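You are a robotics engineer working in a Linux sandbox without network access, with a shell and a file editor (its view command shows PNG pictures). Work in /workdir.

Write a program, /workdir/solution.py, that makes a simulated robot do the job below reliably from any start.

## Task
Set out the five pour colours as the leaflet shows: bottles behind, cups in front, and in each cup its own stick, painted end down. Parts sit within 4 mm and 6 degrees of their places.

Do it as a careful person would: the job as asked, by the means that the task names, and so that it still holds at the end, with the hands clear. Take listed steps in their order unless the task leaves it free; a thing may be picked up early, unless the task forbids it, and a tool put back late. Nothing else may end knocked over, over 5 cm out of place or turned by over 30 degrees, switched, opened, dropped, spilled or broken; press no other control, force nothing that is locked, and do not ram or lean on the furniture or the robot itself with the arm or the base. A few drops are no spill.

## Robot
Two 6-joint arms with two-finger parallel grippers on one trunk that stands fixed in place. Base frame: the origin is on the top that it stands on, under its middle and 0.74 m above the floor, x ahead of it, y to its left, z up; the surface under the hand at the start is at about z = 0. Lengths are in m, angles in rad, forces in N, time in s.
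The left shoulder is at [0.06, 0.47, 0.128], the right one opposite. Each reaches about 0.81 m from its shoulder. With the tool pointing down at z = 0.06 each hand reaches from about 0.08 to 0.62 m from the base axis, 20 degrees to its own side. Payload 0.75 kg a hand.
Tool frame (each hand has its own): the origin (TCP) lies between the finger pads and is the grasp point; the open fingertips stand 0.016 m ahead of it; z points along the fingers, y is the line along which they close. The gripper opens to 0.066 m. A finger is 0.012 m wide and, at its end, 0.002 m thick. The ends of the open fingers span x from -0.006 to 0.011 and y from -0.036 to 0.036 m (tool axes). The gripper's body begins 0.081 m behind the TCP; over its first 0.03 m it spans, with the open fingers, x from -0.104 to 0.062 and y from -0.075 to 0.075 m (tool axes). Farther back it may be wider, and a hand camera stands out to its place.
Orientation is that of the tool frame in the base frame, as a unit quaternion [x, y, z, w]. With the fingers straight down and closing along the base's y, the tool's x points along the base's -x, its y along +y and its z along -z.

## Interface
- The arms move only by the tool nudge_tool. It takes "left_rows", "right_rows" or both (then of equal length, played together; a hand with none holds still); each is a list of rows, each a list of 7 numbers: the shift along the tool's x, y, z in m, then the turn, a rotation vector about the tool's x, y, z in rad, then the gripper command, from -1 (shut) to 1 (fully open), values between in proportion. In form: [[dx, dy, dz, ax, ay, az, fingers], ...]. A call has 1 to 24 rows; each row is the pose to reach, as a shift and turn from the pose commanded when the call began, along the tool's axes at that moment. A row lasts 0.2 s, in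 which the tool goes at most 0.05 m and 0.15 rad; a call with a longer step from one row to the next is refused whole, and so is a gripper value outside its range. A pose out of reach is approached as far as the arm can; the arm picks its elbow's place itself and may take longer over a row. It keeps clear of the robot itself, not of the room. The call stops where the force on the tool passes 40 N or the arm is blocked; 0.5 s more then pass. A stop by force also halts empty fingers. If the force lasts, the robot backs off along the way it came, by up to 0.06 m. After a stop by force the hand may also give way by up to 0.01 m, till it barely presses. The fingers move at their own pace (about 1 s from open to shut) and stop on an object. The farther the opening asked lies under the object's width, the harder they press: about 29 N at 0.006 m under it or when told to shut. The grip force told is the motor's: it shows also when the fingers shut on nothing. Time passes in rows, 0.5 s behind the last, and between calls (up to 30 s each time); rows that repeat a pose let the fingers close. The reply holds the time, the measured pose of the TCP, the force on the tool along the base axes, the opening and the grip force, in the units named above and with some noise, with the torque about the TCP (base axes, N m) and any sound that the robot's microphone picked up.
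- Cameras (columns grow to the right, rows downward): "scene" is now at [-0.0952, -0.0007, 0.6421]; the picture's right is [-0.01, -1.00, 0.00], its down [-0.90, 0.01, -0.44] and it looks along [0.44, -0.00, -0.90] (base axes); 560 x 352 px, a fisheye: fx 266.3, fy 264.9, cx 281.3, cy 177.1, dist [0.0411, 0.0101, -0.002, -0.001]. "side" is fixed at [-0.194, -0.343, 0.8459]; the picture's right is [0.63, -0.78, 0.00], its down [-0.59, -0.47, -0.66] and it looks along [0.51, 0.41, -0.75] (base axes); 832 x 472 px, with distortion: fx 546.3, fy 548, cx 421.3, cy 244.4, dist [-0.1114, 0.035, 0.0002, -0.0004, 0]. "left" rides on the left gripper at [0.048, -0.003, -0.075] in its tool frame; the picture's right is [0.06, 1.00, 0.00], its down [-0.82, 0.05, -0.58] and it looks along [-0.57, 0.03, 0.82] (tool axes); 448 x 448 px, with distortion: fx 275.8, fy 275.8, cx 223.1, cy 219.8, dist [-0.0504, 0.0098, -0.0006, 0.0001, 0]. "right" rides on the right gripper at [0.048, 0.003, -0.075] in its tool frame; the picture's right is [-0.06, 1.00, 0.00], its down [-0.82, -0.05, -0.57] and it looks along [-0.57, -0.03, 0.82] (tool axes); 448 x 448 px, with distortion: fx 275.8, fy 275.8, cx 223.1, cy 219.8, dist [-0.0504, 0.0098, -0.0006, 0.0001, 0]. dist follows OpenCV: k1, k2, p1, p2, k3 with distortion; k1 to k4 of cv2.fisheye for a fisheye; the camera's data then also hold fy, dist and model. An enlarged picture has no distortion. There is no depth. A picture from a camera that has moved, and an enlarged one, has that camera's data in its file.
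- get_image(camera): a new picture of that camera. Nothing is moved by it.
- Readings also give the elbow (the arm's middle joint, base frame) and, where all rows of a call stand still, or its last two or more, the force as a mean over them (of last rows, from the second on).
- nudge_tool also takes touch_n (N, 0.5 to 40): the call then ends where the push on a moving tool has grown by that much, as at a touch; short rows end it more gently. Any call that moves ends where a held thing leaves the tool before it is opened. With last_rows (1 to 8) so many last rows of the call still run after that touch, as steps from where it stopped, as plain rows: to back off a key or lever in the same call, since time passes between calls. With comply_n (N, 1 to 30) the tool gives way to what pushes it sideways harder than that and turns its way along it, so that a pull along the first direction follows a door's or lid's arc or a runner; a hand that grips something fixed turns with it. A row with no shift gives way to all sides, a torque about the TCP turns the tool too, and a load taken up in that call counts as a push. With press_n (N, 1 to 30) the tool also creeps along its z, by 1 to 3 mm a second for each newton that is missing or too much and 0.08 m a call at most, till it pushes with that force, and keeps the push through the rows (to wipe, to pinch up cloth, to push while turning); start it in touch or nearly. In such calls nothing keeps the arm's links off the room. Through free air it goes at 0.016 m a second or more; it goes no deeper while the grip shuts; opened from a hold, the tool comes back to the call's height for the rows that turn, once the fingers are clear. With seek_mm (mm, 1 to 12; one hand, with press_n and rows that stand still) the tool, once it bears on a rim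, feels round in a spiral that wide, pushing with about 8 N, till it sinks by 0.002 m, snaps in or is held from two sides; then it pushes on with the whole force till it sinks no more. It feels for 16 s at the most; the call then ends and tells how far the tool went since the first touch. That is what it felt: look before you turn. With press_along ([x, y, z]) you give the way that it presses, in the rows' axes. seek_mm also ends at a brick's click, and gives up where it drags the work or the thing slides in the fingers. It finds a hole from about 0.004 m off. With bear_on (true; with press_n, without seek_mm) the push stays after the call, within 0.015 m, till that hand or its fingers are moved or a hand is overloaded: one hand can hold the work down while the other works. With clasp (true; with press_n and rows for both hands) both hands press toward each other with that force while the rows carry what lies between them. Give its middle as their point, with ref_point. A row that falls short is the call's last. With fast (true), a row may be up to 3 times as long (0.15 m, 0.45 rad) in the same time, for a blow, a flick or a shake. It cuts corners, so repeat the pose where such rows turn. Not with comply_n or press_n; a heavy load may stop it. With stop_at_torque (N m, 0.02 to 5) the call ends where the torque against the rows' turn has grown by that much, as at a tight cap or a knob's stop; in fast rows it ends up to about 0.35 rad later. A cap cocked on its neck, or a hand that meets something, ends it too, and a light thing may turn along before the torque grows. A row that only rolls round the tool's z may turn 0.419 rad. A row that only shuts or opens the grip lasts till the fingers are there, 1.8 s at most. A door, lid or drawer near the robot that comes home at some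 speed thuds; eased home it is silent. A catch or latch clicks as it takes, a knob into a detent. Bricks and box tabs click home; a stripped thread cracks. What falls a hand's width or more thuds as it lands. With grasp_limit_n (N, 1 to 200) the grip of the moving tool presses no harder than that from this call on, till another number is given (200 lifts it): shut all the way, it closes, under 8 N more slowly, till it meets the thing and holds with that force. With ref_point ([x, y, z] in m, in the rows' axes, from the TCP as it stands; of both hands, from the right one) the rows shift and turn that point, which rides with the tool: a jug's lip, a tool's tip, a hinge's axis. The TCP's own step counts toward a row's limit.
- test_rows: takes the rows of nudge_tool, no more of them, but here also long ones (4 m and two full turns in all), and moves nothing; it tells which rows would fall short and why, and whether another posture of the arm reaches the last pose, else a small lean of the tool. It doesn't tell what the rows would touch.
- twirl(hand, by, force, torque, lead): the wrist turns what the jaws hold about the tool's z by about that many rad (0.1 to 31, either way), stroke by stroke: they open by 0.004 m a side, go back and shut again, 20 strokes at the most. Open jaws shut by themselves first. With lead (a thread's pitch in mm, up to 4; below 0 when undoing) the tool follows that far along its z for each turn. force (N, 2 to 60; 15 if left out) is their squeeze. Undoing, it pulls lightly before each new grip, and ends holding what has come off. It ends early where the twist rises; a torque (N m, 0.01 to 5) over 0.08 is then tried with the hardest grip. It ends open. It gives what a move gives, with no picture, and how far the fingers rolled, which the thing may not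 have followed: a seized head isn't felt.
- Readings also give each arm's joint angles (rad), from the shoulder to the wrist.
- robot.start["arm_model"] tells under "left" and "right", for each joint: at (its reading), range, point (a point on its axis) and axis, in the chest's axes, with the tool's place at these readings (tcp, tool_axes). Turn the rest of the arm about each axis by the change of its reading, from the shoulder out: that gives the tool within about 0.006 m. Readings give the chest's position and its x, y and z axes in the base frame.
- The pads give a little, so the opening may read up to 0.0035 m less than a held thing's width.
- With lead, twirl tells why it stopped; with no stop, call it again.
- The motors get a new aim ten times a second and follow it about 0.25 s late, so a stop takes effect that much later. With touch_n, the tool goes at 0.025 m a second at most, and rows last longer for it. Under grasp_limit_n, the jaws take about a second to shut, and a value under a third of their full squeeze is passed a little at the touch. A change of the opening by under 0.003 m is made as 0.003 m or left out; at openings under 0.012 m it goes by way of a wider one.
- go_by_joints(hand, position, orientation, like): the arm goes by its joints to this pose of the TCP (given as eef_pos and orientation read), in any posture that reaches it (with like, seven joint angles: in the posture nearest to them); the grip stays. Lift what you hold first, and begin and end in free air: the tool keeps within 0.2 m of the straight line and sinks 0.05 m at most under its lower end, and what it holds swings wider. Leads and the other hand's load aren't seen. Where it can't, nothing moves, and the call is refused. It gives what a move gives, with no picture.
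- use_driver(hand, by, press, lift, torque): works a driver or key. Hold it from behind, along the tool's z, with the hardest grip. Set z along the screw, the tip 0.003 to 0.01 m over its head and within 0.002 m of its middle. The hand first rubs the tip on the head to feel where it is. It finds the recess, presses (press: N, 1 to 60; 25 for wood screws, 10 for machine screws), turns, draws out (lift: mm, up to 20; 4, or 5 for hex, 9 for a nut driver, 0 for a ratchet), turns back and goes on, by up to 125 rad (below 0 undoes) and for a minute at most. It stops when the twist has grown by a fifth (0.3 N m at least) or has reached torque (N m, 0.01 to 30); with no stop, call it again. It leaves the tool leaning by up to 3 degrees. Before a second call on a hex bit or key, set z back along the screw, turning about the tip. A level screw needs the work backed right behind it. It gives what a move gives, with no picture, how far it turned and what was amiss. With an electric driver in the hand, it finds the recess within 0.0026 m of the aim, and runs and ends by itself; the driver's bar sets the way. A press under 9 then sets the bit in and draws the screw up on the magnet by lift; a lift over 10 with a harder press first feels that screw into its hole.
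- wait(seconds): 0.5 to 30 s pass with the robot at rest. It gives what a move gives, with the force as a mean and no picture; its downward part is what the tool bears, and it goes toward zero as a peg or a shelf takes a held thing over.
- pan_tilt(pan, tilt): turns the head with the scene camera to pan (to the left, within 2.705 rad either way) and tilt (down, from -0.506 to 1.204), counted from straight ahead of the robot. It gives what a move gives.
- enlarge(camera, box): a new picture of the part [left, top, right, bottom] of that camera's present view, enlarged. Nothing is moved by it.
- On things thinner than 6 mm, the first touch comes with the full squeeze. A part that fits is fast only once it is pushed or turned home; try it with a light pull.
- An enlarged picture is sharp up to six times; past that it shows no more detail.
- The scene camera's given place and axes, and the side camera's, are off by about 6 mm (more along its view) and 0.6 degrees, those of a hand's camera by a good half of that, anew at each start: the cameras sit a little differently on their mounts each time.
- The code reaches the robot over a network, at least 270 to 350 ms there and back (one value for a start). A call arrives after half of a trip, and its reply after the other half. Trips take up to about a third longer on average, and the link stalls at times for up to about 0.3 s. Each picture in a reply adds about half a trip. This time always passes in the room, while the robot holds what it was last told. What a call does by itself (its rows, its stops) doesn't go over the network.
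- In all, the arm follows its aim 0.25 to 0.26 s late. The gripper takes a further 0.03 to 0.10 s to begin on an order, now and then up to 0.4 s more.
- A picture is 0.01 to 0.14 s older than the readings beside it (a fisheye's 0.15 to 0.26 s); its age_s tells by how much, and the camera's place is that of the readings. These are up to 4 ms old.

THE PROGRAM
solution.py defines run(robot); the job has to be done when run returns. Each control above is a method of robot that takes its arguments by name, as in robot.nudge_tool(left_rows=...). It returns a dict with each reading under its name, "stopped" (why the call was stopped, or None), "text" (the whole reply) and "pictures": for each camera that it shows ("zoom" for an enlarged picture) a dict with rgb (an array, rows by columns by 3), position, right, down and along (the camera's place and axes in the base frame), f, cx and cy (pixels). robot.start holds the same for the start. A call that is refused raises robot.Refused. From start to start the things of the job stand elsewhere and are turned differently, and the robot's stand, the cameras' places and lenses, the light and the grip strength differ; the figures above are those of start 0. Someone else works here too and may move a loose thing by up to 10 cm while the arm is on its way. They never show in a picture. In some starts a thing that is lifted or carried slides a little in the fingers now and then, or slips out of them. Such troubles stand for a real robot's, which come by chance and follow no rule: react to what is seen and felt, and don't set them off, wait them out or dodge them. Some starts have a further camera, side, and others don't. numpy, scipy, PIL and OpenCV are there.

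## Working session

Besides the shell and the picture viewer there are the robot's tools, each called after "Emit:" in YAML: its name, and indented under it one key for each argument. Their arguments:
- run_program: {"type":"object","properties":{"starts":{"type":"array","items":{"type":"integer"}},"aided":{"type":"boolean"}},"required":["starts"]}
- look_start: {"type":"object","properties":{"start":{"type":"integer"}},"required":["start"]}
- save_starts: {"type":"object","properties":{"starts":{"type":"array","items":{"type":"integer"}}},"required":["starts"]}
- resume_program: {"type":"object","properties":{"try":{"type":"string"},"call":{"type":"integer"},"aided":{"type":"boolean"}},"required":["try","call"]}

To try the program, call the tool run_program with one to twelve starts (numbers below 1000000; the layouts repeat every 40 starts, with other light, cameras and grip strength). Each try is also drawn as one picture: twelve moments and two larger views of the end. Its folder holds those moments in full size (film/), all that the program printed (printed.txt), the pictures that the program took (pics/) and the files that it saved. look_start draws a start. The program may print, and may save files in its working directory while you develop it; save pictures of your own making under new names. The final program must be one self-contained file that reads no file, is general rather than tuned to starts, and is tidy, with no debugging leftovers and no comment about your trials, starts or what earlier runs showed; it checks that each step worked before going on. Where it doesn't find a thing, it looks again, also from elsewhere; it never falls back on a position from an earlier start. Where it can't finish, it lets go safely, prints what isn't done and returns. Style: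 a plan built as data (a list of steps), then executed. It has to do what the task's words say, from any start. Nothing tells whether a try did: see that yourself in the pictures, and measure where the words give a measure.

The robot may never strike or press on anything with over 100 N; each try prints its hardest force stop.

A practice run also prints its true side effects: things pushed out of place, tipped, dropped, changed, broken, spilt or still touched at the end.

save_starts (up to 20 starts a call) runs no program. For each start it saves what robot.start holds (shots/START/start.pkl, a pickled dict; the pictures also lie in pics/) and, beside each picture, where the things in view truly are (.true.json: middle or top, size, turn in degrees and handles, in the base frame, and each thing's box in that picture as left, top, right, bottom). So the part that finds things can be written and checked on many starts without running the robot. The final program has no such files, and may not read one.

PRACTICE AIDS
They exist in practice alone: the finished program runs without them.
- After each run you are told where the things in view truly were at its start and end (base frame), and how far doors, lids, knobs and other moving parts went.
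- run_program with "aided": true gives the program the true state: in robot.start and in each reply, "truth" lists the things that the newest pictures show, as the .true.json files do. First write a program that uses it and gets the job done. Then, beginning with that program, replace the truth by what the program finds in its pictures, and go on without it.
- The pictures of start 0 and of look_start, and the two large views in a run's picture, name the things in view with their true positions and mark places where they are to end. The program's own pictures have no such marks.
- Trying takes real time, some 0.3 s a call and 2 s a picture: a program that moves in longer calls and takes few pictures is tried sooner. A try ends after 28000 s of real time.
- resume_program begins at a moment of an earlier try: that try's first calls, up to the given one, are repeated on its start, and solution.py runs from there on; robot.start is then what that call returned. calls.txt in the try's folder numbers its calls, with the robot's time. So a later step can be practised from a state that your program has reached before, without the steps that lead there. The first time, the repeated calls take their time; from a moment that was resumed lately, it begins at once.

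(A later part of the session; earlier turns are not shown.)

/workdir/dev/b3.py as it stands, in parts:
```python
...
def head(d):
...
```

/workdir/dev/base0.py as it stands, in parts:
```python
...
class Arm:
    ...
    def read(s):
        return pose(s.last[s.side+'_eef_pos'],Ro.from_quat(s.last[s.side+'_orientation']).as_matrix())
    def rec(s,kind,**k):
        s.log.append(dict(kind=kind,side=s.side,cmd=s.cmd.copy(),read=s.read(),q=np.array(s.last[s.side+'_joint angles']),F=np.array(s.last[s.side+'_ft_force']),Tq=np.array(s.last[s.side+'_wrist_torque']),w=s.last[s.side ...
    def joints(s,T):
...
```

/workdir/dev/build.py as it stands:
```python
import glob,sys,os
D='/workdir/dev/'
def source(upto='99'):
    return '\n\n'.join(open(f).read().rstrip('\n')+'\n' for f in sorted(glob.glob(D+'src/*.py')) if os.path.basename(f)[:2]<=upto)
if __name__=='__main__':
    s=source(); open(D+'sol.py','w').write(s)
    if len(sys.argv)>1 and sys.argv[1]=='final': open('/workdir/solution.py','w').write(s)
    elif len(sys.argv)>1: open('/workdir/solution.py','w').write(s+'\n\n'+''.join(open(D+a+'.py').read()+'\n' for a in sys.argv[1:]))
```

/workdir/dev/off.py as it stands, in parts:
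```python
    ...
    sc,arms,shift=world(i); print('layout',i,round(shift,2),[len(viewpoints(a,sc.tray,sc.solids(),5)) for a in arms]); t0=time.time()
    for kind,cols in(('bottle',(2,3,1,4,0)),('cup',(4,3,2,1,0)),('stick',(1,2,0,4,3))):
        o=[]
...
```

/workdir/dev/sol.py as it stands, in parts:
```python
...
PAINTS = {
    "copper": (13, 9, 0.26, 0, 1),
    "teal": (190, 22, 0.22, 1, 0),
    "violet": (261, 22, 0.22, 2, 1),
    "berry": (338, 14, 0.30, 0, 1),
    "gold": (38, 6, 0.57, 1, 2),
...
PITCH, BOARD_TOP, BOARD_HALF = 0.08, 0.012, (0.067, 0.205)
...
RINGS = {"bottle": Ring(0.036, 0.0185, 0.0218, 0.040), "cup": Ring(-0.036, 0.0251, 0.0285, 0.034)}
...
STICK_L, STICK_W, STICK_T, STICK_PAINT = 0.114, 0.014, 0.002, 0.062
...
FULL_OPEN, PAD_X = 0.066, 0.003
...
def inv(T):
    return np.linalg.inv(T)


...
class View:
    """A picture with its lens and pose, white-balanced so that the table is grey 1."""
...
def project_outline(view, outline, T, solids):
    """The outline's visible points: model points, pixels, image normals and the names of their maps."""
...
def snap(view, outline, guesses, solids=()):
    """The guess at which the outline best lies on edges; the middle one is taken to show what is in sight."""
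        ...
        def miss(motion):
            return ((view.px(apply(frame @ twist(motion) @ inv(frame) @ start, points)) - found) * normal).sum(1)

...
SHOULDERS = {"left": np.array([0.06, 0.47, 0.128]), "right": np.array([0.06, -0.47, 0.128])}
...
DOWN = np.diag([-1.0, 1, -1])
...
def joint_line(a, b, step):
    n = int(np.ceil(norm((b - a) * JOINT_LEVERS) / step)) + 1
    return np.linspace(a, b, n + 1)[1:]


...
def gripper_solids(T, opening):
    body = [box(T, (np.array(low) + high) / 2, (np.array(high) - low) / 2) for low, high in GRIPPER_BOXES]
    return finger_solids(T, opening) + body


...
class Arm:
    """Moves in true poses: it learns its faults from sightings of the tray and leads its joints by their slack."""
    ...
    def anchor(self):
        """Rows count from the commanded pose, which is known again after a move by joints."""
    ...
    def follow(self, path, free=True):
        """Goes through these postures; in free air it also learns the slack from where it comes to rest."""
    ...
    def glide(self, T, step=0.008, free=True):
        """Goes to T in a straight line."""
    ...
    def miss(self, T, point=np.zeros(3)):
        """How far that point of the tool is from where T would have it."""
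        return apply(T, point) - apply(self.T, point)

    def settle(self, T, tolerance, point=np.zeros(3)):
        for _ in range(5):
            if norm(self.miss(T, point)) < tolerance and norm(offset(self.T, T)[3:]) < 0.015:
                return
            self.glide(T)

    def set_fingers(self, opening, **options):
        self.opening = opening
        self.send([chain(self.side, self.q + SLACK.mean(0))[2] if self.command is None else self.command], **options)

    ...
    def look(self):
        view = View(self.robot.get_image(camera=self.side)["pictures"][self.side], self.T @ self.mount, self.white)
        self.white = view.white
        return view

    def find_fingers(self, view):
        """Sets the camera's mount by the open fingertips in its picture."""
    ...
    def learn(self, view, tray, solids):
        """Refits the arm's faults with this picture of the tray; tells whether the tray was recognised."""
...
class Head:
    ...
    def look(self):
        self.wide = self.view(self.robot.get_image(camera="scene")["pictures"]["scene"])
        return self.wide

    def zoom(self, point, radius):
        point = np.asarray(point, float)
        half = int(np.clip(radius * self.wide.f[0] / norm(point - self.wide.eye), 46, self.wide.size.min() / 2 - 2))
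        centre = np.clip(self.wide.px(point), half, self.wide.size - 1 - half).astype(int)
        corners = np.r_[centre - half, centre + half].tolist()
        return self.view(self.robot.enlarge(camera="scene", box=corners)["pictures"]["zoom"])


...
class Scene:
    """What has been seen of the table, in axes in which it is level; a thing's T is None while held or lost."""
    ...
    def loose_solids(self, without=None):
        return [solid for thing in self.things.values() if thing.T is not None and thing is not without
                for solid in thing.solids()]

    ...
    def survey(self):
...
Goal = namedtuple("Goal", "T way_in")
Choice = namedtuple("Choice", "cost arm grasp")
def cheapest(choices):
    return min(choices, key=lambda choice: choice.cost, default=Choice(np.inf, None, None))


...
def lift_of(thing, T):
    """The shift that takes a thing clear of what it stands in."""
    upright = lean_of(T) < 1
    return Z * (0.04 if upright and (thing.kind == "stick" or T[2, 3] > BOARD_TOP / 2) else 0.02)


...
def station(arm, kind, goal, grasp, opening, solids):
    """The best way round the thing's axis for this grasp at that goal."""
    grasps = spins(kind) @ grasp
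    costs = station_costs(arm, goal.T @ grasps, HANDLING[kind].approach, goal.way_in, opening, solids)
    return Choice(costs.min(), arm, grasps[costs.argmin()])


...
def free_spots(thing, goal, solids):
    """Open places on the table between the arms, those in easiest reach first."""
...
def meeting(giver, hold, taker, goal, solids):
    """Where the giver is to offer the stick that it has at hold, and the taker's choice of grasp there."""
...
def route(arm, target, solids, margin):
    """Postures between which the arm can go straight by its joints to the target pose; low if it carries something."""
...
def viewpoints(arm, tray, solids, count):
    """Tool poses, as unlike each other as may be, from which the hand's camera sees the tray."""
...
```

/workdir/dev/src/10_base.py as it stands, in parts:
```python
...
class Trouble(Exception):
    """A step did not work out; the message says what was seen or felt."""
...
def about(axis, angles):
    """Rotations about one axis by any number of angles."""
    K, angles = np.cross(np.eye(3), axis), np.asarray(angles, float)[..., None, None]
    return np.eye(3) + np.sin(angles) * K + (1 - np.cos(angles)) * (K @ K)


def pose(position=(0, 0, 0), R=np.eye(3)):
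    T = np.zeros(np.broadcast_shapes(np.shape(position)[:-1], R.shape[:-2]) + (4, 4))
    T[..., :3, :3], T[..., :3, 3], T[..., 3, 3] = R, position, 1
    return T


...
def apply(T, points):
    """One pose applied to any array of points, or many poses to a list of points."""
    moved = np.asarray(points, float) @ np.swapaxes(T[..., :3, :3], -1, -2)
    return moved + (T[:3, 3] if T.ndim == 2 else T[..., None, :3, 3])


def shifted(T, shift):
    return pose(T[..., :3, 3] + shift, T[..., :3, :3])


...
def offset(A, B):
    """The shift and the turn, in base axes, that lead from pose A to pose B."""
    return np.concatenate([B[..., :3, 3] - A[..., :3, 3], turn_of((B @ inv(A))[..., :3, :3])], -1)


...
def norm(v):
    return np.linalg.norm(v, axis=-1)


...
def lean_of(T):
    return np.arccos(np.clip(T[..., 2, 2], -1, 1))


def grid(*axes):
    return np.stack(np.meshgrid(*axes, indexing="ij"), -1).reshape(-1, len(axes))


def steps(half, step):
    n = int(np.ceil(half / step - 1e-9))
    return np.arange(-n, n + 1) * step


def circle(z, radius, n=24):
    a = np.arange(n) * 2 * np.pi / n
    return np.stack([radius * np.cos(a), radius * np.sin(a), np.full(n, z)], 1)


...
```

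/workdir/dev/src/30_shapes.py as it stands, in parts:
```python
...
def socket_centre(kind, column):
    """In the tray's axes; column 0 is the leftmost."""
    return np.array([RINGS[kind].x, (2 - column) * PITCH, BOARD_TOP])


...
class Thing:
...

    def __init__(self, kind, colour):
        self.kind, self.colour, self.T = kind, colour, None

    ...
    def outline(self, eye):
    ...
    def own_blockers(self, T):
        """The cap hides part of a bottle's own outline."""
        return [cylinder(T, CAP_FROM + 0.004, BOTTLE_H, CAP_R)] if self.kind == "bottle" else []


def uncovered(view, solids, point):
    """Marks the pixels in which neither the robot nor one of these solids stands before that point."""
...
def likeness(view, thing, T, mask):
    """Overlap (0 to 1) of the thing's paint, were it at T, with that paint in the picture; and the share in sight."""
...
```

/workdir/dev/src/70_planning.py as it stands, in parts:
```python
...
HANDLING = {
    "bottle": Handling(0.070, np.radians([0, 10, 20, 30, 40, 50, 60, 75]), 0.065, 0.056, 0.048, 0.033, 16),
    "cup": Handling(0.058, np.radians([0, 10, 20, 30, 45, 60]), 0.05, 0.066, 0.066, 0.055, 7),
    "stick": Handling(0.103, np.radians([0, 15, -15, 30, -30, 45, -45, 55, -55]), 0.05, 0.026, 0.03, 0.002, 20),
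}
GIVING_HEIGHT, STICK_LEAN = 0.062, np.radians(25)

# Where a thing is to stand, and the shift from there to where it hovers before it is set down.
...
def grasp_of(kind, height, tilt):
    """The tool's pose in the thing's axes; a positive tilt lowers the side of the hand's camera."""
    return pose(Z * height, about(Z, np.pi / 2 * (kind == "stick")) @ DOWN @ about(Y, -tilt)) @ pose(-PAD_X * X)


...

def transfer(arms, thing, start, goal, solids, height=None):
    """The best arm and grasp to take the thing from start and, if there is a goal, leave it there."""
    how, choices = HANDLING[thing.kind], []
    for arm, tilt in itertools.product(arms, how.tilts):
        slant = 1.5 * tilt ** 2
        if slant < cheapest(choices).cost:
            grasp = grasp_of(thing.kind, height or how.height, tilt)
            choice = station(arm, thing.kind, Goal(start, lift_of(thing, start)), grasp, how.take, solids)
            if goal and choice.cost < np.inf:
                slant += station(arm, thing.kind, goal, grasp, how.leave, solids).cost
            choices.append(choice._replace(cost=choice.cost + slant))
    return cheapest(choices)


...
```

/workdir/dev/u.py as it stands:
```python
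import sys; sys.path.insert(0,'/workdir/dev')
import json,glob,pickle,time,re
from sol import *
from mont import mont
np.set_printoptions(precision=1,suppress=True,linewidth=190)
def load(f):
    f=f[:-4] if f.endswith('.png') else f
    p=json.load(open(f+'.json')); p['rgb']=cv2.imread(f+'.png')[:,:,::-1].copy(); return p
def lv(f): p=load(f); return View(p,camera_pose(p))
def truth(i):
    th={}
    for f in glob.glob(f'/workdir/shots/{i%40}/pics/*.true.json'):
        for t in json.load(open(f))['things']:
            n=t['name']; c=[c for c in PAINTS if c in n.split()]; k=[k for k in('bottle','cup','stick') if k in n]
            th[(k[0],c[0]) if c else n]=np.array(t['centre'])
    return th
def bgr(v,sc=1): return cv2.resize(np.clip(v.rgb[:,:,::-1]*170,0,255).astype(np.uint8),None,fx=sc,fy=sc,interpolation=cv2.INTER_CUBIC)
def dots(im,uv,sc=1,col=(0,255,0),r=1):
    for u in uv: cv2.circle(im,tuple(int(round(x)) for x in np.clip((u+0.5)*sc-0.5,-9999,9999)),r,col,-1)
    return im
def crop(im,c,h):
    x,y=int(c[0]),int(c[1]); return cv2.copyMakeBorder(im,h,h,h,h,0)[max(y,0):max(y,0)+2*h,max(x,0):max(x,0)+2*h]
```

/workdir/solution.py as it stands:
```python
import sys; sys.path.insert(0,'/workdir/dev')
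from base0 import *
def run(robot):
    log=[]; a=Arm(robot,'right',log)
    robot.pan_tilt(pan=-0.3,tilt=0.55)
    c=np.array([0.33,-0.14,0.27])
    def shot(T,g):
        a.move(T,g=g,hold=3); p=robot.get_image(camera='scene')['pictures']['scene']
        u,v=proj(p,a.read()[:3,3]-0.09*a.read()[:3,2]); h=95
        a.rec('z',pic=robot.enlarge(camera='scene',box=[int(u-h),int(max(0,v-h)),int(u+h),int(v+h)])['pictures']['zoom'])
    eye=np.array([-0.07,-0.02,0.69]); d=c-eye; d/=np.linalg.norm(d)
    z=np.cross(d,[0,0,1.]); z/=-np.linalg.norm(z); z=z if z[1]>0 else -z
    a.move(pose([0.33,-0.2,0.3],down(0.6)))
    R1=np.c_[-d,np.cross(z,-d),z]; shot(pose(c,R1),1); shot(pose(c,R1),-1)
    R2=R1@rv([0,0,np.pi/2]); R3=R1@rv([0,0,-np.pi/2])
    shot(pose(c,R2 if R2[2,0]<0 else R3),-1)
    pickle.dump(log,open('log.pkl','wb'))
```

```bash
cd /workdir/dev; python3 - <<'E'
p='/workdir/dev/src/70_planning.py'; s=open(p).read()
s=s.replace('''np.radians([0, 15, -15, 30, -30, 45, -45, 55, -55]), 0.05, 0.026, 0.03, 0.002, 20),
}
GIVING_HEIGHT, STICK_LEAN = 0.062, np.radians(25)''','''np.radians([0, 15, -15, 30, -30, 45, -45, 55, -55]), 0.05, 0.026, 0.03, 0.002, 20),
}
GIVING = HANDLING["stick"]._replace(height=0.058, tilts=np.radians([58, -58, 66, -66, 74, -74]))
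STICK_LEAN, STICK_DEPTH = np.radians(25), 0.006''')
s=s.replace('''    return pose(Z * height, about(Z, np.pi / 2 * (kind == "stick")) @ DOWN @ about(Y, -tilt)) @ pose(-PAD_X * X)''','''    spin, depth = (np.pi / 2, STICK_DEPTH) if kind == "stick" else (0, 0)
    return pose(Z * height, about(Z, spin) @ DOWN @ about(Y, -tilt)) @ pose([-PAD_X, 0, -depth])''')
s=s.replace('def transfer(arms, thing, start, goal, solids, height=None):','def transfer(arms, thing, start, goal, solids, how=None):').replace('how, choices = HANDLING[thing.kind], []','how, choices = how or HANDLING[thing.kind], []').replace('height or how.height','how.height')
open(p,'w').write(s)
p='/workdir/dev/off.py'; s=open(p).read()
s=s.replace('GIVING_HEIGHT','GIVING').replace("('stick',(1,2,0,4,3))","('stick',(1,2,3,0,4))")
open(p,'w').write(s)
E
python3 build.py; python3 - <<'E'
import sys; sys.path.insert(0,'/workdir/dev')
from u import *
print([(i,round(truth(i)['stick','teal'][1]-.037,2)) for i in range(40)])
E
python3 off.py 0 2 3 4
```

```text
[(0, np.float64(0.0)), (1, np.float64(0.0)), (2, np.float64(-0.1)), (3, np.float64(0.0)), (4, np.float64(0.0)), (5, np.float64(0.0)), (6, np.float64(-0.05)), (7, np.float64(-0.1)), (8, np.float64(-0.1)), (9, np.float64(-0.1)), (10, np.float64(0.0)), (11, np.float64(-0.1)), (12, np.float64(-0.1)), (13, np.float64(-0.05)), (14, np.float64(-0.1)), (15, np.float64(0.0)), (16, np.float64(0.0)), (17, np.float64(-0.1)), (18, np.float64(0.0)), (19, np.float64(-0.1)), (20, np.float64(-0.1)), (21, np.float64(0.0)), (22, np.float64(-0.05)), (23, np.float64(-0.1)), (24, np.float64(-0.1)), (25, np.float64(0.0)), (26, np.float64(-0.05)), (27, np.float64(-0.1)), (28, np.float64(-0.1)), (29, np.float64(-0.1)), (30, np.float64(-0.1)), (31, np.float64(-0.05)), (32, np.float64(0.0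)), (33, np.float64(-0.05)), (34, np.float64(-0.1)), (35, np.float64(0.0)), (36, np.float64(0.0)), (37, np.float64(0.0)), (38, np.float64(0.0)), (39, np.float64(0.0))]
layout 0 0.0 [5, 5]
   vio l 30 0.6 | ber r 20 0.2 | tea -  inf R(r0 l0 0.1 [13, 4]) | gol r 0 0.0 | cop l 50 1.7 R(r0 l0 0.2 [13, 4])
   gol l 0 0.3 | ber l 10 0.5 | vio l 10 0.5 | tea l 10 0.4 | cop l 10 0.5
   tea l 15 1.4 | vio -  inf H(58 1.9 30 4.0 [30, -11, 6]) | ber l -30 1.7 H none | cop l -45 2.7 H(58 1.9 30 3.3 [30, -11, 6]) | gol l 45 2.3 H(58 1.9 30 3.9 [30, -11, 6])
   t 5.5
layout 2 -0.1 [5, 5]
   vio r 10 0.1 | ber r 0 0.0 | tea r 30 2.0 R(r0 l0 0.0 [17, 0]) | gol r 0 0.0 | cop -  inf R(r0 l0 0.1 [13, 4])
   gol l 20 0.8 | ber l 10 0.5 | vio l 10 0.5 | tea l 10 0.5 | cop l 10 0.4
   tea l -45 2.4 H none | vio -  inf H(58 1.9 30 3.9 [16, 9, 6]) | ber l -45 8.0 H none | cop -  inf H(58 1.9 30 3.5 [16, 9, 6]) | gol r 15 1.5
   t 4.1
layout 3 0.0 [5, 5]
   vio r 40 1.9 R(r0 l0 0.2 [13, 4]) | ber r 20 0.4 | tea -  inf R(r0 l0 0.1 [13, 4]) | gol r 0 0.0 | cop l 20 0.4
   gol l 0 0.3 | ber l 10 0.5 | vio l 10 0.5 | tea l 10 0.4 | cop l 10 0.5
   tea l 15 1.4 | vio -  inf H(58 1.9 30 4.0 [30, -11, 6]) | ber l -30 1.7 H none | cop l -45 2.7 H(58 1.9 30 3.3 [30, -11, 6]) | gol l 45 2.3 H(58 1.9 30 3.9 [30, -11, 6])
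   t 5.6
layout 4 0.0 [5, 5]
   vio r 40 1.2 | ber l 0 0.0 | tea -  inf R(r10 l0 0.3 [13, 4]) | gol r 0 0.0 | cop l 20 0.2
   gol l 0 0.3 | ber l 10 0.5 | vio l 10 0.4 | tea l 10 0.4 | cop l 10 0.5
   tea l 15 1.4 | vio -  inf H(58 1.9 30 4.0 [30, -11, 6]) | ber l -30 1.7 H none | cop l -45 2.7 H(58 1.9 30 3.3 [30, -11, 6]) | gol l 45 2.3 H(58 1.9 30 3.9 [30, -11, 6])
   t 5.3
```

```bash
cd /workdir/dev; cat > src/80_job.py <<'E'
# ---------------------------------------------------------------- the job

Step = namedtuple("Step", "kind colour column")
TRIES = 7


def make_plan(scene):
    """Bottles, then cups, then sticks, each in an order that keeps the hands clear of those set out before."""
    plan = [Step("bottle", scene.order[column], column) for column in (2, 3, 1, 4, 0)]
    plan += [Step("cup", scene.order[column], column) for column in (4, 3, 2, 1, 0)]
    sticks = [Step("stick", colour, column) for column, colour in enumerate(scene.order)]
    places = {step: scene.things[step[:2]].T for step in sticks}
    sticks.sort(key=lambda step: 0 if places[step] is None else places[step][1, 3])
    return plan + sticks[-1:] + sticks[:-1]


class Job:
    def __init__(self, robot):
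        self.arms = [Arm(robot, side) for side in SHOULDERS]
        self.head = Head(robot)
        self.scene = Scene(self.head)

    def other(self, arm):
        return self.arms[1 - self.arms.index(arm)]

    def obstacles(self, arm, without=None):
        return self.scene.solids(without) + self.other(arm).solids()

    def goal_of(self, step):
        tray = self.scene.tray
        if step.kind == "stick":
            foot = socket_centre("cup", step.column) + [0, -0.012, 0.004]
            T = tray @ pose(foot, about(X, -STICK_LEAN) @ about(Z, np.pi / 2))
            return Goal(T, tray[:3, :3] @ [0, 0.012, 0.08])
        return Goal(tray @ pose(socket_centre(step.kind, step.column)), Z * (RINGS[step.kind].top - BOARD_TOP + 0.008))

    # ---- getting about

    def travel(self, arm, T, margin=0.022):
        if not arm.anchored:
            arm.anchor()
        stops = route(arm, T, self.obstacles(arm), margin)
        legs = [np.r_[joint_line(a, b, 0.03), [b]] for a, b in zip(stops, stops[1:]) if abs(b - a).max() > 1e-4]
        if legs:
            arm.follow(np.concatenate(legs))

    def park(self, arm):
        T = pose(SHOULDERS[arm.side] * [0, 1.1, 0] + [0.25, 0, 0.28], DOWN)
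        if norm(arm.miss(T)) > 0.05:
            self.travel(arm, T, 0.035)

    def prepare(self):
        for arm in self.arms:
            self.park(arm)
        self.scene.survey()
        for arm in self.arms:
            self.calibrate(arm)
            self.park(arm)

    def calibrate(self, arm):
        mounted = arm.find_fingers(arm.look())
        for T in viewpoints(arm, self.scene.tray, self.obstacles(arm), 9):
            self.travel(arm, T, 0.05)
            view = arm.look()
            mounted = mounted or arm.find_fingers(view)
            arm.learn(view, self.scene.tray, self.scene.loose_solids())
            if mounted and len(arm.sightings) >= 5:
                return
        if len(arm.sightings) < 3:
            raise Trouble(f"the {arm.side} hand's camera does not find the tray")

    # ---- looking

    def measure(self, view, thing, T, reach):
        """The thing's pose, if the picture shows it standing or lying within reach of T."""
        solids = self.scene.solids(thing)[3:]
        T = snap(view, thing.outline, shifted(T, grid(steps(reach, 0.001), steps(reach, 0.001), [0])),
                 solids + thing.own_blockers(T))
        spread = {"stick": [0.004, 0.004, 0.001, 0.06, 0.02, 0.02]}.get(thing.kind, [0.005, 0.005, 0.0015] + [0.008] * 3)
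        fit = fit_outline(view, thing.outline, T, pose(T[:3, 3]), spread, solids + thing.own_blockers(T), (5, 3, 2, 1.5))
        overlap, _ = likeness(view, thing, fit.T, uncovered(view, self.scene.loose_solids(thing), fit.T[:3, 3]))
        return fit.T if fit.share > 0.35 and overlap > 0.25 else None

    def check_hold(self, arm, view):
        """Finds again how the thing sits between the fingers."""
        thing, T = arm.load, arm.T
        x, z, pitch = grid(steps(0.009, 0.0015), steps(0.012, 0.0015), steps(0.2, 0.04)).T
        guesses = T @ pose(np.c_[x, 0 * x, z], about(Y, pitch)) @ arm.hold
        fingers = gripper_solids(T, arm.width)[:-1]
        guess = snap(view, thing.outline, guesses, fingers + thing.own_blockers(T @ arm.hold))
        fit = fit_outline(view, thing.outline, guess, T, [0.004, 0.001, 0.004, 0.012, 0.1, 0.012],
                          fingers + thing.own_blockers(guess), (7, 4, 3, 2))
        if fit.share < 0.3:
            return False
        arm.hold = inv(T) @ fit.T
        return True

    def look_at_stick(self, arm):
        return self.check_hold(arm, self.head.zoom(apply(arm.T @ arm.hold, Z * STICK_L / 2), 0.1))

    # ---- skills

    def grip(self, arm, thing, T):
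        """Shuts the fingers on the thing that is at T."""
        how = HANDLING[thing.kind]
        arm.set_fingers(0, grasp_limit_n=how.squeeze)
        if abs(arm.width - how.width) > 0.008:
            raise Trouble(f"the fingers shut to {arm.width:.3f} m, which is not {thing}")
        hold = inv(arm.T) @ T
        arm.load, arm.hold, thing.T = thing, shifted(hold, -Y * apply(hold, Z * how.height)[1]), None

    def pick(self, arm, thing, grasp):
        how = HANDLING[thing.kind]
        self.park(self.other(arm))
        if thing.kind == "stick":
            thing.T = self.measure(self.head.zoom(apply(thing.T, Z * 0.05), 0.12), thing, thing.T, 0.005)
            if thing.T is None:
                raise Trouble(f"{thing} is not where it was")
        arm.opening = how.take
        self.travel(arm, thing.T @ grasp @ pose(-Z * how.approach))
        view = arm.look()
        if thing.kind != "stick":
            thing.T = self.measure(view, thing, thing.T, 0.012)
            if thing.T is None:
                raise Trouble(f"{thing} is not where it was")
        T, lift = thing.T, lift_of(thing, thing.T)
        arm.settle(T @ grasp @ pose(-Z * how.approach * 0.8), 0.002)
        arm.glide(T @ grasp)
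        arm.settle(T @ grasp, 0.0012)
        self.grip(arm, thing, T)
        arm.glide(shifted(arm.T, lift), free=False)
        view = arm.look()
        if not (self.look_at_stick(arm) if thing.kind == "stick" else self.check_hold(arm, view)):
            raise Trouble(f"{thing} is not seen in the hand")

    def release(self, arm):
        thing, how = arm.load, HANDLING[arm.load.kind]
        T = arm.T @ arm.hold
        arm.set_fingers(how.leave)
        arm.load = None
        arm.glide(arm.T @ pose(-Z * how.approach), 0.012)
        return T

    def place(self, arm, goal, grasp):
        """Sets the thing down at the goal; grasp tells from which side."""
        thing = arm.load
        target = goal.T @ grasp @ arm.hold
        self.travel(arm, shifted(target @ inv(arm.hold), goal.way_in))
        for _ in range(4):
            view = arm.look()
            if thing.kind == "stick":
                self.look_at_stick(arm)
            else:
                self.check_hold(arm, view)
            arm.learn(view, self.scene.tray, self.scene.loose_solids() + thing.solids(arm.T @ arm.hold))
            T, foot = target @ inv(arm.hold), arm.hold[:3, 3]
            if norm(arm.miss(shifted(T, goal.way_in), foot)[:2]) < 0.003:
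                break
            arm.settle(shifted(T, goal.way_in), 0.001, foot)
        arm.settle(shifted(T, goal.way_in - 0.004 * Z), 0.0006, foot)
        arm.glide(shifted(T, goal.way_in / 2), 0.005, free=False)
        if arm.miss(shifted(T, goal.way_in / 2), foot)[2] < -0.005:
            raise Trouble(f"{thing} does not go down")
        arm.glide(T, 0.006, free=False)
        thing.T = self.release(arm)
        view = arm.look()
        if thing.kind != "stick":
            thing.T = self.measure(view, thing, target, 0.004)

    def hand_over(self, giver, goal):
        taker, thing = self.other(giver), giver.load
        choice, place = meeting(giver, giver.hold, taker, goal, self.scene.solids())
        if place is None:
            raise Trouble(f"the hands find no place to pass {thing}")
        how = HANDLING["stick"]
        self.travel(giver, place @ inv(giver.hold))
        self.look_at_stick(giver)
        T = giver.T @ giver.hold
        taker.opening = how.take
        self.travel(taker, T @ choice.grasp @ pose(-Z * how.approach))
        taker.look()
        taker.settle(T @ choice.grasp @ pose(-Z * how.approach * 0.6), 0.002)
        taker.glide(T @ choice.grasp)
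        taker.settle(T @ choice.grasp, 0.001)
        self.head.zoom(T[:3, 3] + Z * 0.06, 0.1)
        self.grip(taker, thing, T)
        self.release(giver)
        if not self.look_at_stick(taker):
            raise Trouble(f"{thing} is not seen in the hand")
        self.park(giver)

    # ---- deciding

    def fetch(self, thing, goal):
        solids = self.scene.solids(thing)
        choice = transfer(self.arms, thing, thing.T, goal, solids)
        if choice.cost > (3.2 if thing.kind == "stick" else 1.2):
            if thing.kind == "stick":
                relay = transfer(self.arms[1:], thing, thing.T, None, solids, GIVING)
            else:
                relay = self.relay(thing, goal, solids, lambda spot: transfer(self.arms, thing, thing.T, spot, solids))[0]
            choice = cheapest([choice, relay._replace(cost=relay.cost + 0.8)])
        if choice.cost == np.inf:
            raise Trouble(f"no hand can get at {thing}")
        self.pick(choice.arm, thing, choice.grasp)

    def relay(self, thing, goal, solids, first_leg):
        """The best first leg to an open place from which the thing can then be brought to its goal."""
        best = Choice(np.inf, None, None), None
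        for spot in free_spots(thing, goal, solids):
            choice = first_leg(spot)
            if choice.cost < best[0].cost:
                cost = choice.cost + transfer(self.arms, thing, spot.T, goal, solids).cost
                best = (choice._replace(cost=cost), spot) if cost < best[0].cost else best
            if best[0].cost < 0.7:
                break
        return best

    def deliver(self, arm, goal):
        thing, solids = arm.load, self.obstacles(arm)

        def leaving(where):
            return station(arm, thing.kind, where, inv(arm.hold), HANDLING[thing.kind].leave, solids)

        choice = leaving(goal)
        if choice.cost < np.inf:
            self.place(arm, goal, choice.grasp)
        elif thing.kind == "stick":
            self.hand_over(arm, goal)
        else:
            choice, spot = self.relay(thing, goal, self.scene.solids(), leaving)
            if spot is None:
                raise Trouble(f"there is no open place to put {thing} down")
            self.place(arm, spot, choice.grasp)

    def is_done(self, step):
        T = self.scene.things[step[:2]].T
        return T is not None and norm(T[:3, 3] - self.goal_of(step).T[:3, 3]) < (0.012 if step.kind == "stick" else 0.005)

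    def carry_out(self, step):
        thing, goal = self.scene.things[step[:2]], self.goal_of(step)
        for _ in range(TRIES):
            holder = next((arm for arm in self.arms if arm.load is thing), None)
            if holder:
                self.deliver(holder, goal)
            elif self.is_done(step):
                return
            else:
                self.fetch(thing, goal)


def run(robot):
    job = Job(robot)
    job.prepare()
    for step in make_plan(job.scene):
        job.carry_out(step)
    for arm in job.arms:
        job.park(arm)
E
cat > dbg.py <<'E'
# ---- development recorder
import pickle, time, traceback, os, sys
np.set_printoptions(precision=1, suppress=True, linewidth=200)
LOG = open('log.txt', 'w'); REC = []; DEV = dict(calls=0, pic=0, truth={}, job=None, clock=0, t0=time.time())
def say(*a):
    print('%d/%.0fs' % (DEV['calls'], DEV['clock']), *a, file=LOG, flush=True)
class Spy:
    def __init__(s, r):
        s.r = r; s.start = r.start; s.Refused = r.Refused; s.take(r.start)
    def take(s, reply):
        DEV['clock'] = reply.get('clock', DEV['clock'])
        t = reply.get('truth')
        if t is not None:
            t = t['things'] if isinstance(t, dict) and 'things' in t else t
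            for x in t:
                n = x['name']; c = [c for c in PAINTS if c in n.split()]; k = [k for k in ('bottle', 'cup', 'stick') if k in n]
                DEV['truth'][(k[0], c[0]) if c else n] = dict(x, call=DEV['calls'])
            DEV.setdefault('first', dict(DEV['truth']))
    def __getattr__(s, name):
        def call(**k):
            DEV['calls'] += 1
            try: reply = getattr(s.r, name)(**k)
            except s.r.Refused as e:
                say('REFUSED', name, e); raise
            s.take(reply)
            for p in reply.get('pictures', {}).values(): p['call'] = DEV['calls']; DEV['last'] = p
            if reply.get('stopped') or 'sound' in reply.get('text', '').lower() or 'heard' in reply.get('text', '').lower(): say('REPLY', name, reply['text'][:400].replace('\n', ' | '))
            DEV['reply'] = reply
            return reply
        return call
def to_mine():
    f = DEV.get('first', {}).get(('stick', 'teal'))
    if f is None or DEV['job'].scene.tray is None: return None
    return DEV['job'].scene.tray @ inv(pose([0.2955, 0.15 + f['centre'][1] - 0.037, 0]))
def versus(thing, T):
    t = DEV['truth'].get((thing.kind, thing.colour)); C = to_mine()
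    if t is None or C is None or T is None: return ''
    h = dict(bottle=.052, cup=.035, stick=.057)[thing.kind]
    return 'err %s tilt %.1f/%s%s' % ((apply(T, Z * h) - apply(C, t['centre'])) * 1e3, np.degrees(lean_of(T)), t['tilt'], '' if t['call'] == DEV['calls'] else ' (old %d)' % t['call'])
_vinit = View.__init__
def vinit(s, picture, *a, **k):
    _vinit(s, picture, *a, **k); s.picture = picture
View.__init__ = vinit
_fit = fit_outline
def fit_outline(view, outline, T, frame, spread, solids=(), reaches=(3, 2, 1.5)):
    f = _fit(view, outline, T, frame, spread, solids, reaches)
    who = getattr(outline, '__self__', None); name = outline.__name__ if who is None else who.kind + '_' + who.colour
    im = cv2.resize(np.asarray(view.picture['rgb'])[:, :, ::-1], None, fx=2, fy=2, interpolation=cv2.INTER_CUBIC).copy()
    for TT, col in ((T, (0, 0, 255)), (f.T, (0, 255, 0))):
        for u in project_outline(view, outline, TT, solids)[1]: cv2.circle(im, (int(u[0] * 2 + 1), int(u[1] * 2 + 1)), 1, col, -1)
    os.makedirs('fits', exist_ok=True); cv2.imwrite('fits/%03d_%s.jpg' % (view.picture.get('call', 0), name), im, [1, 85])
    say('   fit', name, f.matched, '%.2f' % f.share, 'moved', offset(T, f.T) * 1e3, versus(who, f.T) if who else '')
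    return f
def keep(kind, view, **k):
    REC.append(dict(kind=kind, picture=view.picture, T=view.T.copy(), white=view.white, truth={a: dict(b) for a, b in DEV['truth'].items()}, C=to_mine(), tray=DEV['job'].scene.tray,
                    things={a: b.T for a, b in DEV['job'].scene.things.items()}, rack=DEV['job'].scene.rack, card=DEV['job'].scene.card, **k))
def wrap_method(cls, name, before=None, after=None):
    f = getattr(cls, name, None)
    if f is None: return
    def g(s, *a, **k):
        if before: before(s, *a, **k)
        r = f(s, *a, **k)
        if after: after(r, s, *a, **k)
        return r
    setattr(cls, name, g)
def force(a): return np.array(DEV['reply'].get(a.side + '_ft_force', [0, 0, 0]))
wrap_method(Arm, 'glide', after=lambda r, s, T, *a, **k: say('      glide', s.side[0], offset(s.T, T) * 1e3, 'F', force(s), 'w %.1f' % (s.width * 1e3)))
wrap_method(Arm, 'set_fingers', after=lambda r, s, *a, **k: say('   fingers', s.side, '%.1f' % (s.width * 1e3), DEV['reply'].get(s.side + '_grip_force'), force(s)))
def _lb(s, view, *a): DEV['before'] = s.T; keep('learn', view, side=s.side, q=s.q, mount=s.mount, tool=s.T)
wrap_method(Arm, 'learn', _lb, lambda r, s, *a: say('   learn', s.side, r, offset(DEV['before'], s.T) * 1e3, (s.faults * 1e3).round().astype(int).tolist()))
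def _look(r, s):
    keep('look', r, side=s.side, q=s.q, mount=s.mount, tool=s.T, load=s.load and (s.load.kind, s.load.colour), hold=s.hold, width=s.width, reading=s.reading)
wrap_method(Arm, 'look', after=_look)
wrap_method(Head, 'zoom', after=lambda r, s, *a: keep('zoom', r, arms=[dict(T=x.T, q=x.q, load=x.load and (x.load.kind, x.load.colour), hold=x.hold, width=x.width) for x in DEV['job'].arms]))
wrap_method(Job, '__init__', before=lambda s, r: DEV.update(job=s))
wrap_method(Job, 'travel', after=lambda r, s, arm, T, *a: say('   travel', arm.side, arm.T[:3, 3] * 1e3, 'miss', offset(arm.T, T) * 1e3))
wrap_method(Job, 'carry_out', lambda s, st: say('STEP', st, 'real %.0f' % (time.time() - DEV['t0'])))
wrap_method(Job, 'pick', lambda s, arm, t, g: say(' PICK', arm.side, t, 'tilt %.0f' % np.degrees(np.arctan2(-g[2, 0], -g[2, 2])), t.T[:3, 3] * 1e3, versus(t, t.T)))
wrap_method(Job, 'place', lambda s, arm, g, *a: say(' PLACE', arm.side, arm.load, g.T[:3, 3] * 1e3))
wrap_method(Job, 'hand_over', lambda s, arm, *a: say(' HANDOVER', arm.side))
def _hb(s, arm, *a): DEV['hold'] = arm.hold
wrap_method(Job, 'check_hold', _hb, lambda r, s, arm, *a: say('   hold', r, offset(DEV['hold'], arm.hold) * 1e3))
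wrap_method(Scene, 'survey', after=lambda r, s: [say(s.order, s.tray[:3, 3] * 1e3)] + [say('  ', t, versus(t, t.T) if t.T is not None else None) for t in s.things.values()])
_tinit = Trouble.__init__
def tinit(s, *a):
    _tinit(s, *a); say('TROUBLE', *a)
Trouble.__init__ = tinit
_run = run
def run(robot):
    try: _run(Spy(robot))
    except Exception:
        say(traceback.format_exc()); print(traceback.format_exc()[-500:])
    say('END real %.0f' % (time.time() - DEV['t0'])); print('calls', DEV['calls'], 'real %.0f' % (time.time() - DEV['t0']))
    pickle.dump(REC, open('rec.pkl', 'wb'))
E
python3 build.py dbg; python3 -c "import ast;ast.parse(open('/workdir/solution.py').read())"; df -h /workdir | tail -1
```

```text
/dev/vda        252G  1.8G   80G   3% /
```

Emit:
run_program:
  starts: [0]
  aided: true

```text
start 0: the program ran to its end; ended at 445 s after 210 calls; force stops 0; side effects: lu bottle berry is still touched; picture: runs/008_start0/film.png
truly, at the start (base frame, m): sealed copper bottle middle [0.284, -0.233, 0.052], turned -112.0 degrees; copper class cup middle [0.501, 0.435, 0.035], turned -107.0 degrees; copper tipped stick middle [0.455, -0.083, 0.063], turned -90.0 degrees; sealed teal bottle middle [0.524, -0.19, 0.052], turned 28.0 degrees; teal class cup middle [0.432, 0.546, 0.035], turned -37.0 degrees; teal tipped stick middle [0.455, 0.037, 0.063], turned -90.0 degrees; sealed violet bottle middle [0.384, -0.104, 0.052], turned -51.0 degrees; violet class cup middle [0.41, 0.367, 0.035], turned 60.0 degrees; violet tipped stick middle [0.455, -0.123, 0.063], turned -90.0 degrees; sealed berry bottle middle [0.174, -0.129, 0.052], turned -60.0 degrees; berry class cup middle [0.157, 0.315, 0.035], turned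 13.0 degrees; berry tipped stick middle [0.455, 0.002, 0.063], turned -90.0 degrees; sealed gold bottle middle [0.433, -0.174, 0.052], turned 82.0 degrees; gold class cup middle [0.233, 0.575, 0.035], turned 170.0 degrees; gold tipped stick middle [0.455, -0.043, 0.063], turned -90.0 degrees; kitchen roll middle [0.72, 0.7, 0.115], turned -70.0 degrees
truly, at the end (base frame, m): sealed copper bottle middle [0.284, -0.233, 0.052], turned -112.0 degrees; copper class cup middle [0.501, 0.435, 0.035], turned -107.0 degrees; copper tipped stick middle [0.455, -0.083, 0.063], turned -90.0 degrees; sealed teal bottle middle [0.117, -0.01, 0.052], turned -3.0 degrees; teal class cup middle [0.432, 0.546, 0.035], turned -37.0 degrees; teal tipped stick middle [0.455, 0.037, 0.063], turned -90.0 degrees; sealed violet bottle middle [0.332, 0.151, 0.064], turned -12.0 degrees; violet class cup middle [0.41, 0.367, 0.035], turned 60.0 degrees; violet tipped stick middle [0.455, -0.123, 0.063], turned -90.0 degrees; sealed berry bottle middle [0.237, 0.509, 0.268], turned -24.0 degrees; berry class cup middle [0.157, 0.315, 0.035], turned 13.0 degrees; berry tipped stick middle [0.455, 0.002, 0.063], turned -90.0 degrees; sealed gold bottle middle [0.433, -0.174, 0.052], turned 82.0 degrees; gold class cup middle [0.233, 0.575, 0.035], turned 170.0 degrees; gold tipped stick middle [0.455, -0.043, 0.063], turned -90.0 degrees
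 r = f(s, *a, **k)
  File "solution.py", line 1317, in pick
    self.travel(arm, thing.T @ grasp @ pose(-Z * how.approach))
    ~~~~~~~~~~~^^^^^^^^^^^^^^^^^^^^^^^^^^^^^^^^^^^^^^^^^^^^^^^^
  File "solution.py", line 1519, in g
    r = f(s, *a, **k)
  File "solution.py", line 1239, in travel
    stops = route(arm, T, self.obstacles(arm), margin)
  File "solution.py", line 1179, in route
    raise Trouble(f"the {arm.side} arm finds no clear way")
<run_path>.Trouble: the left arm finds no clear way

calls 210 real 320
```

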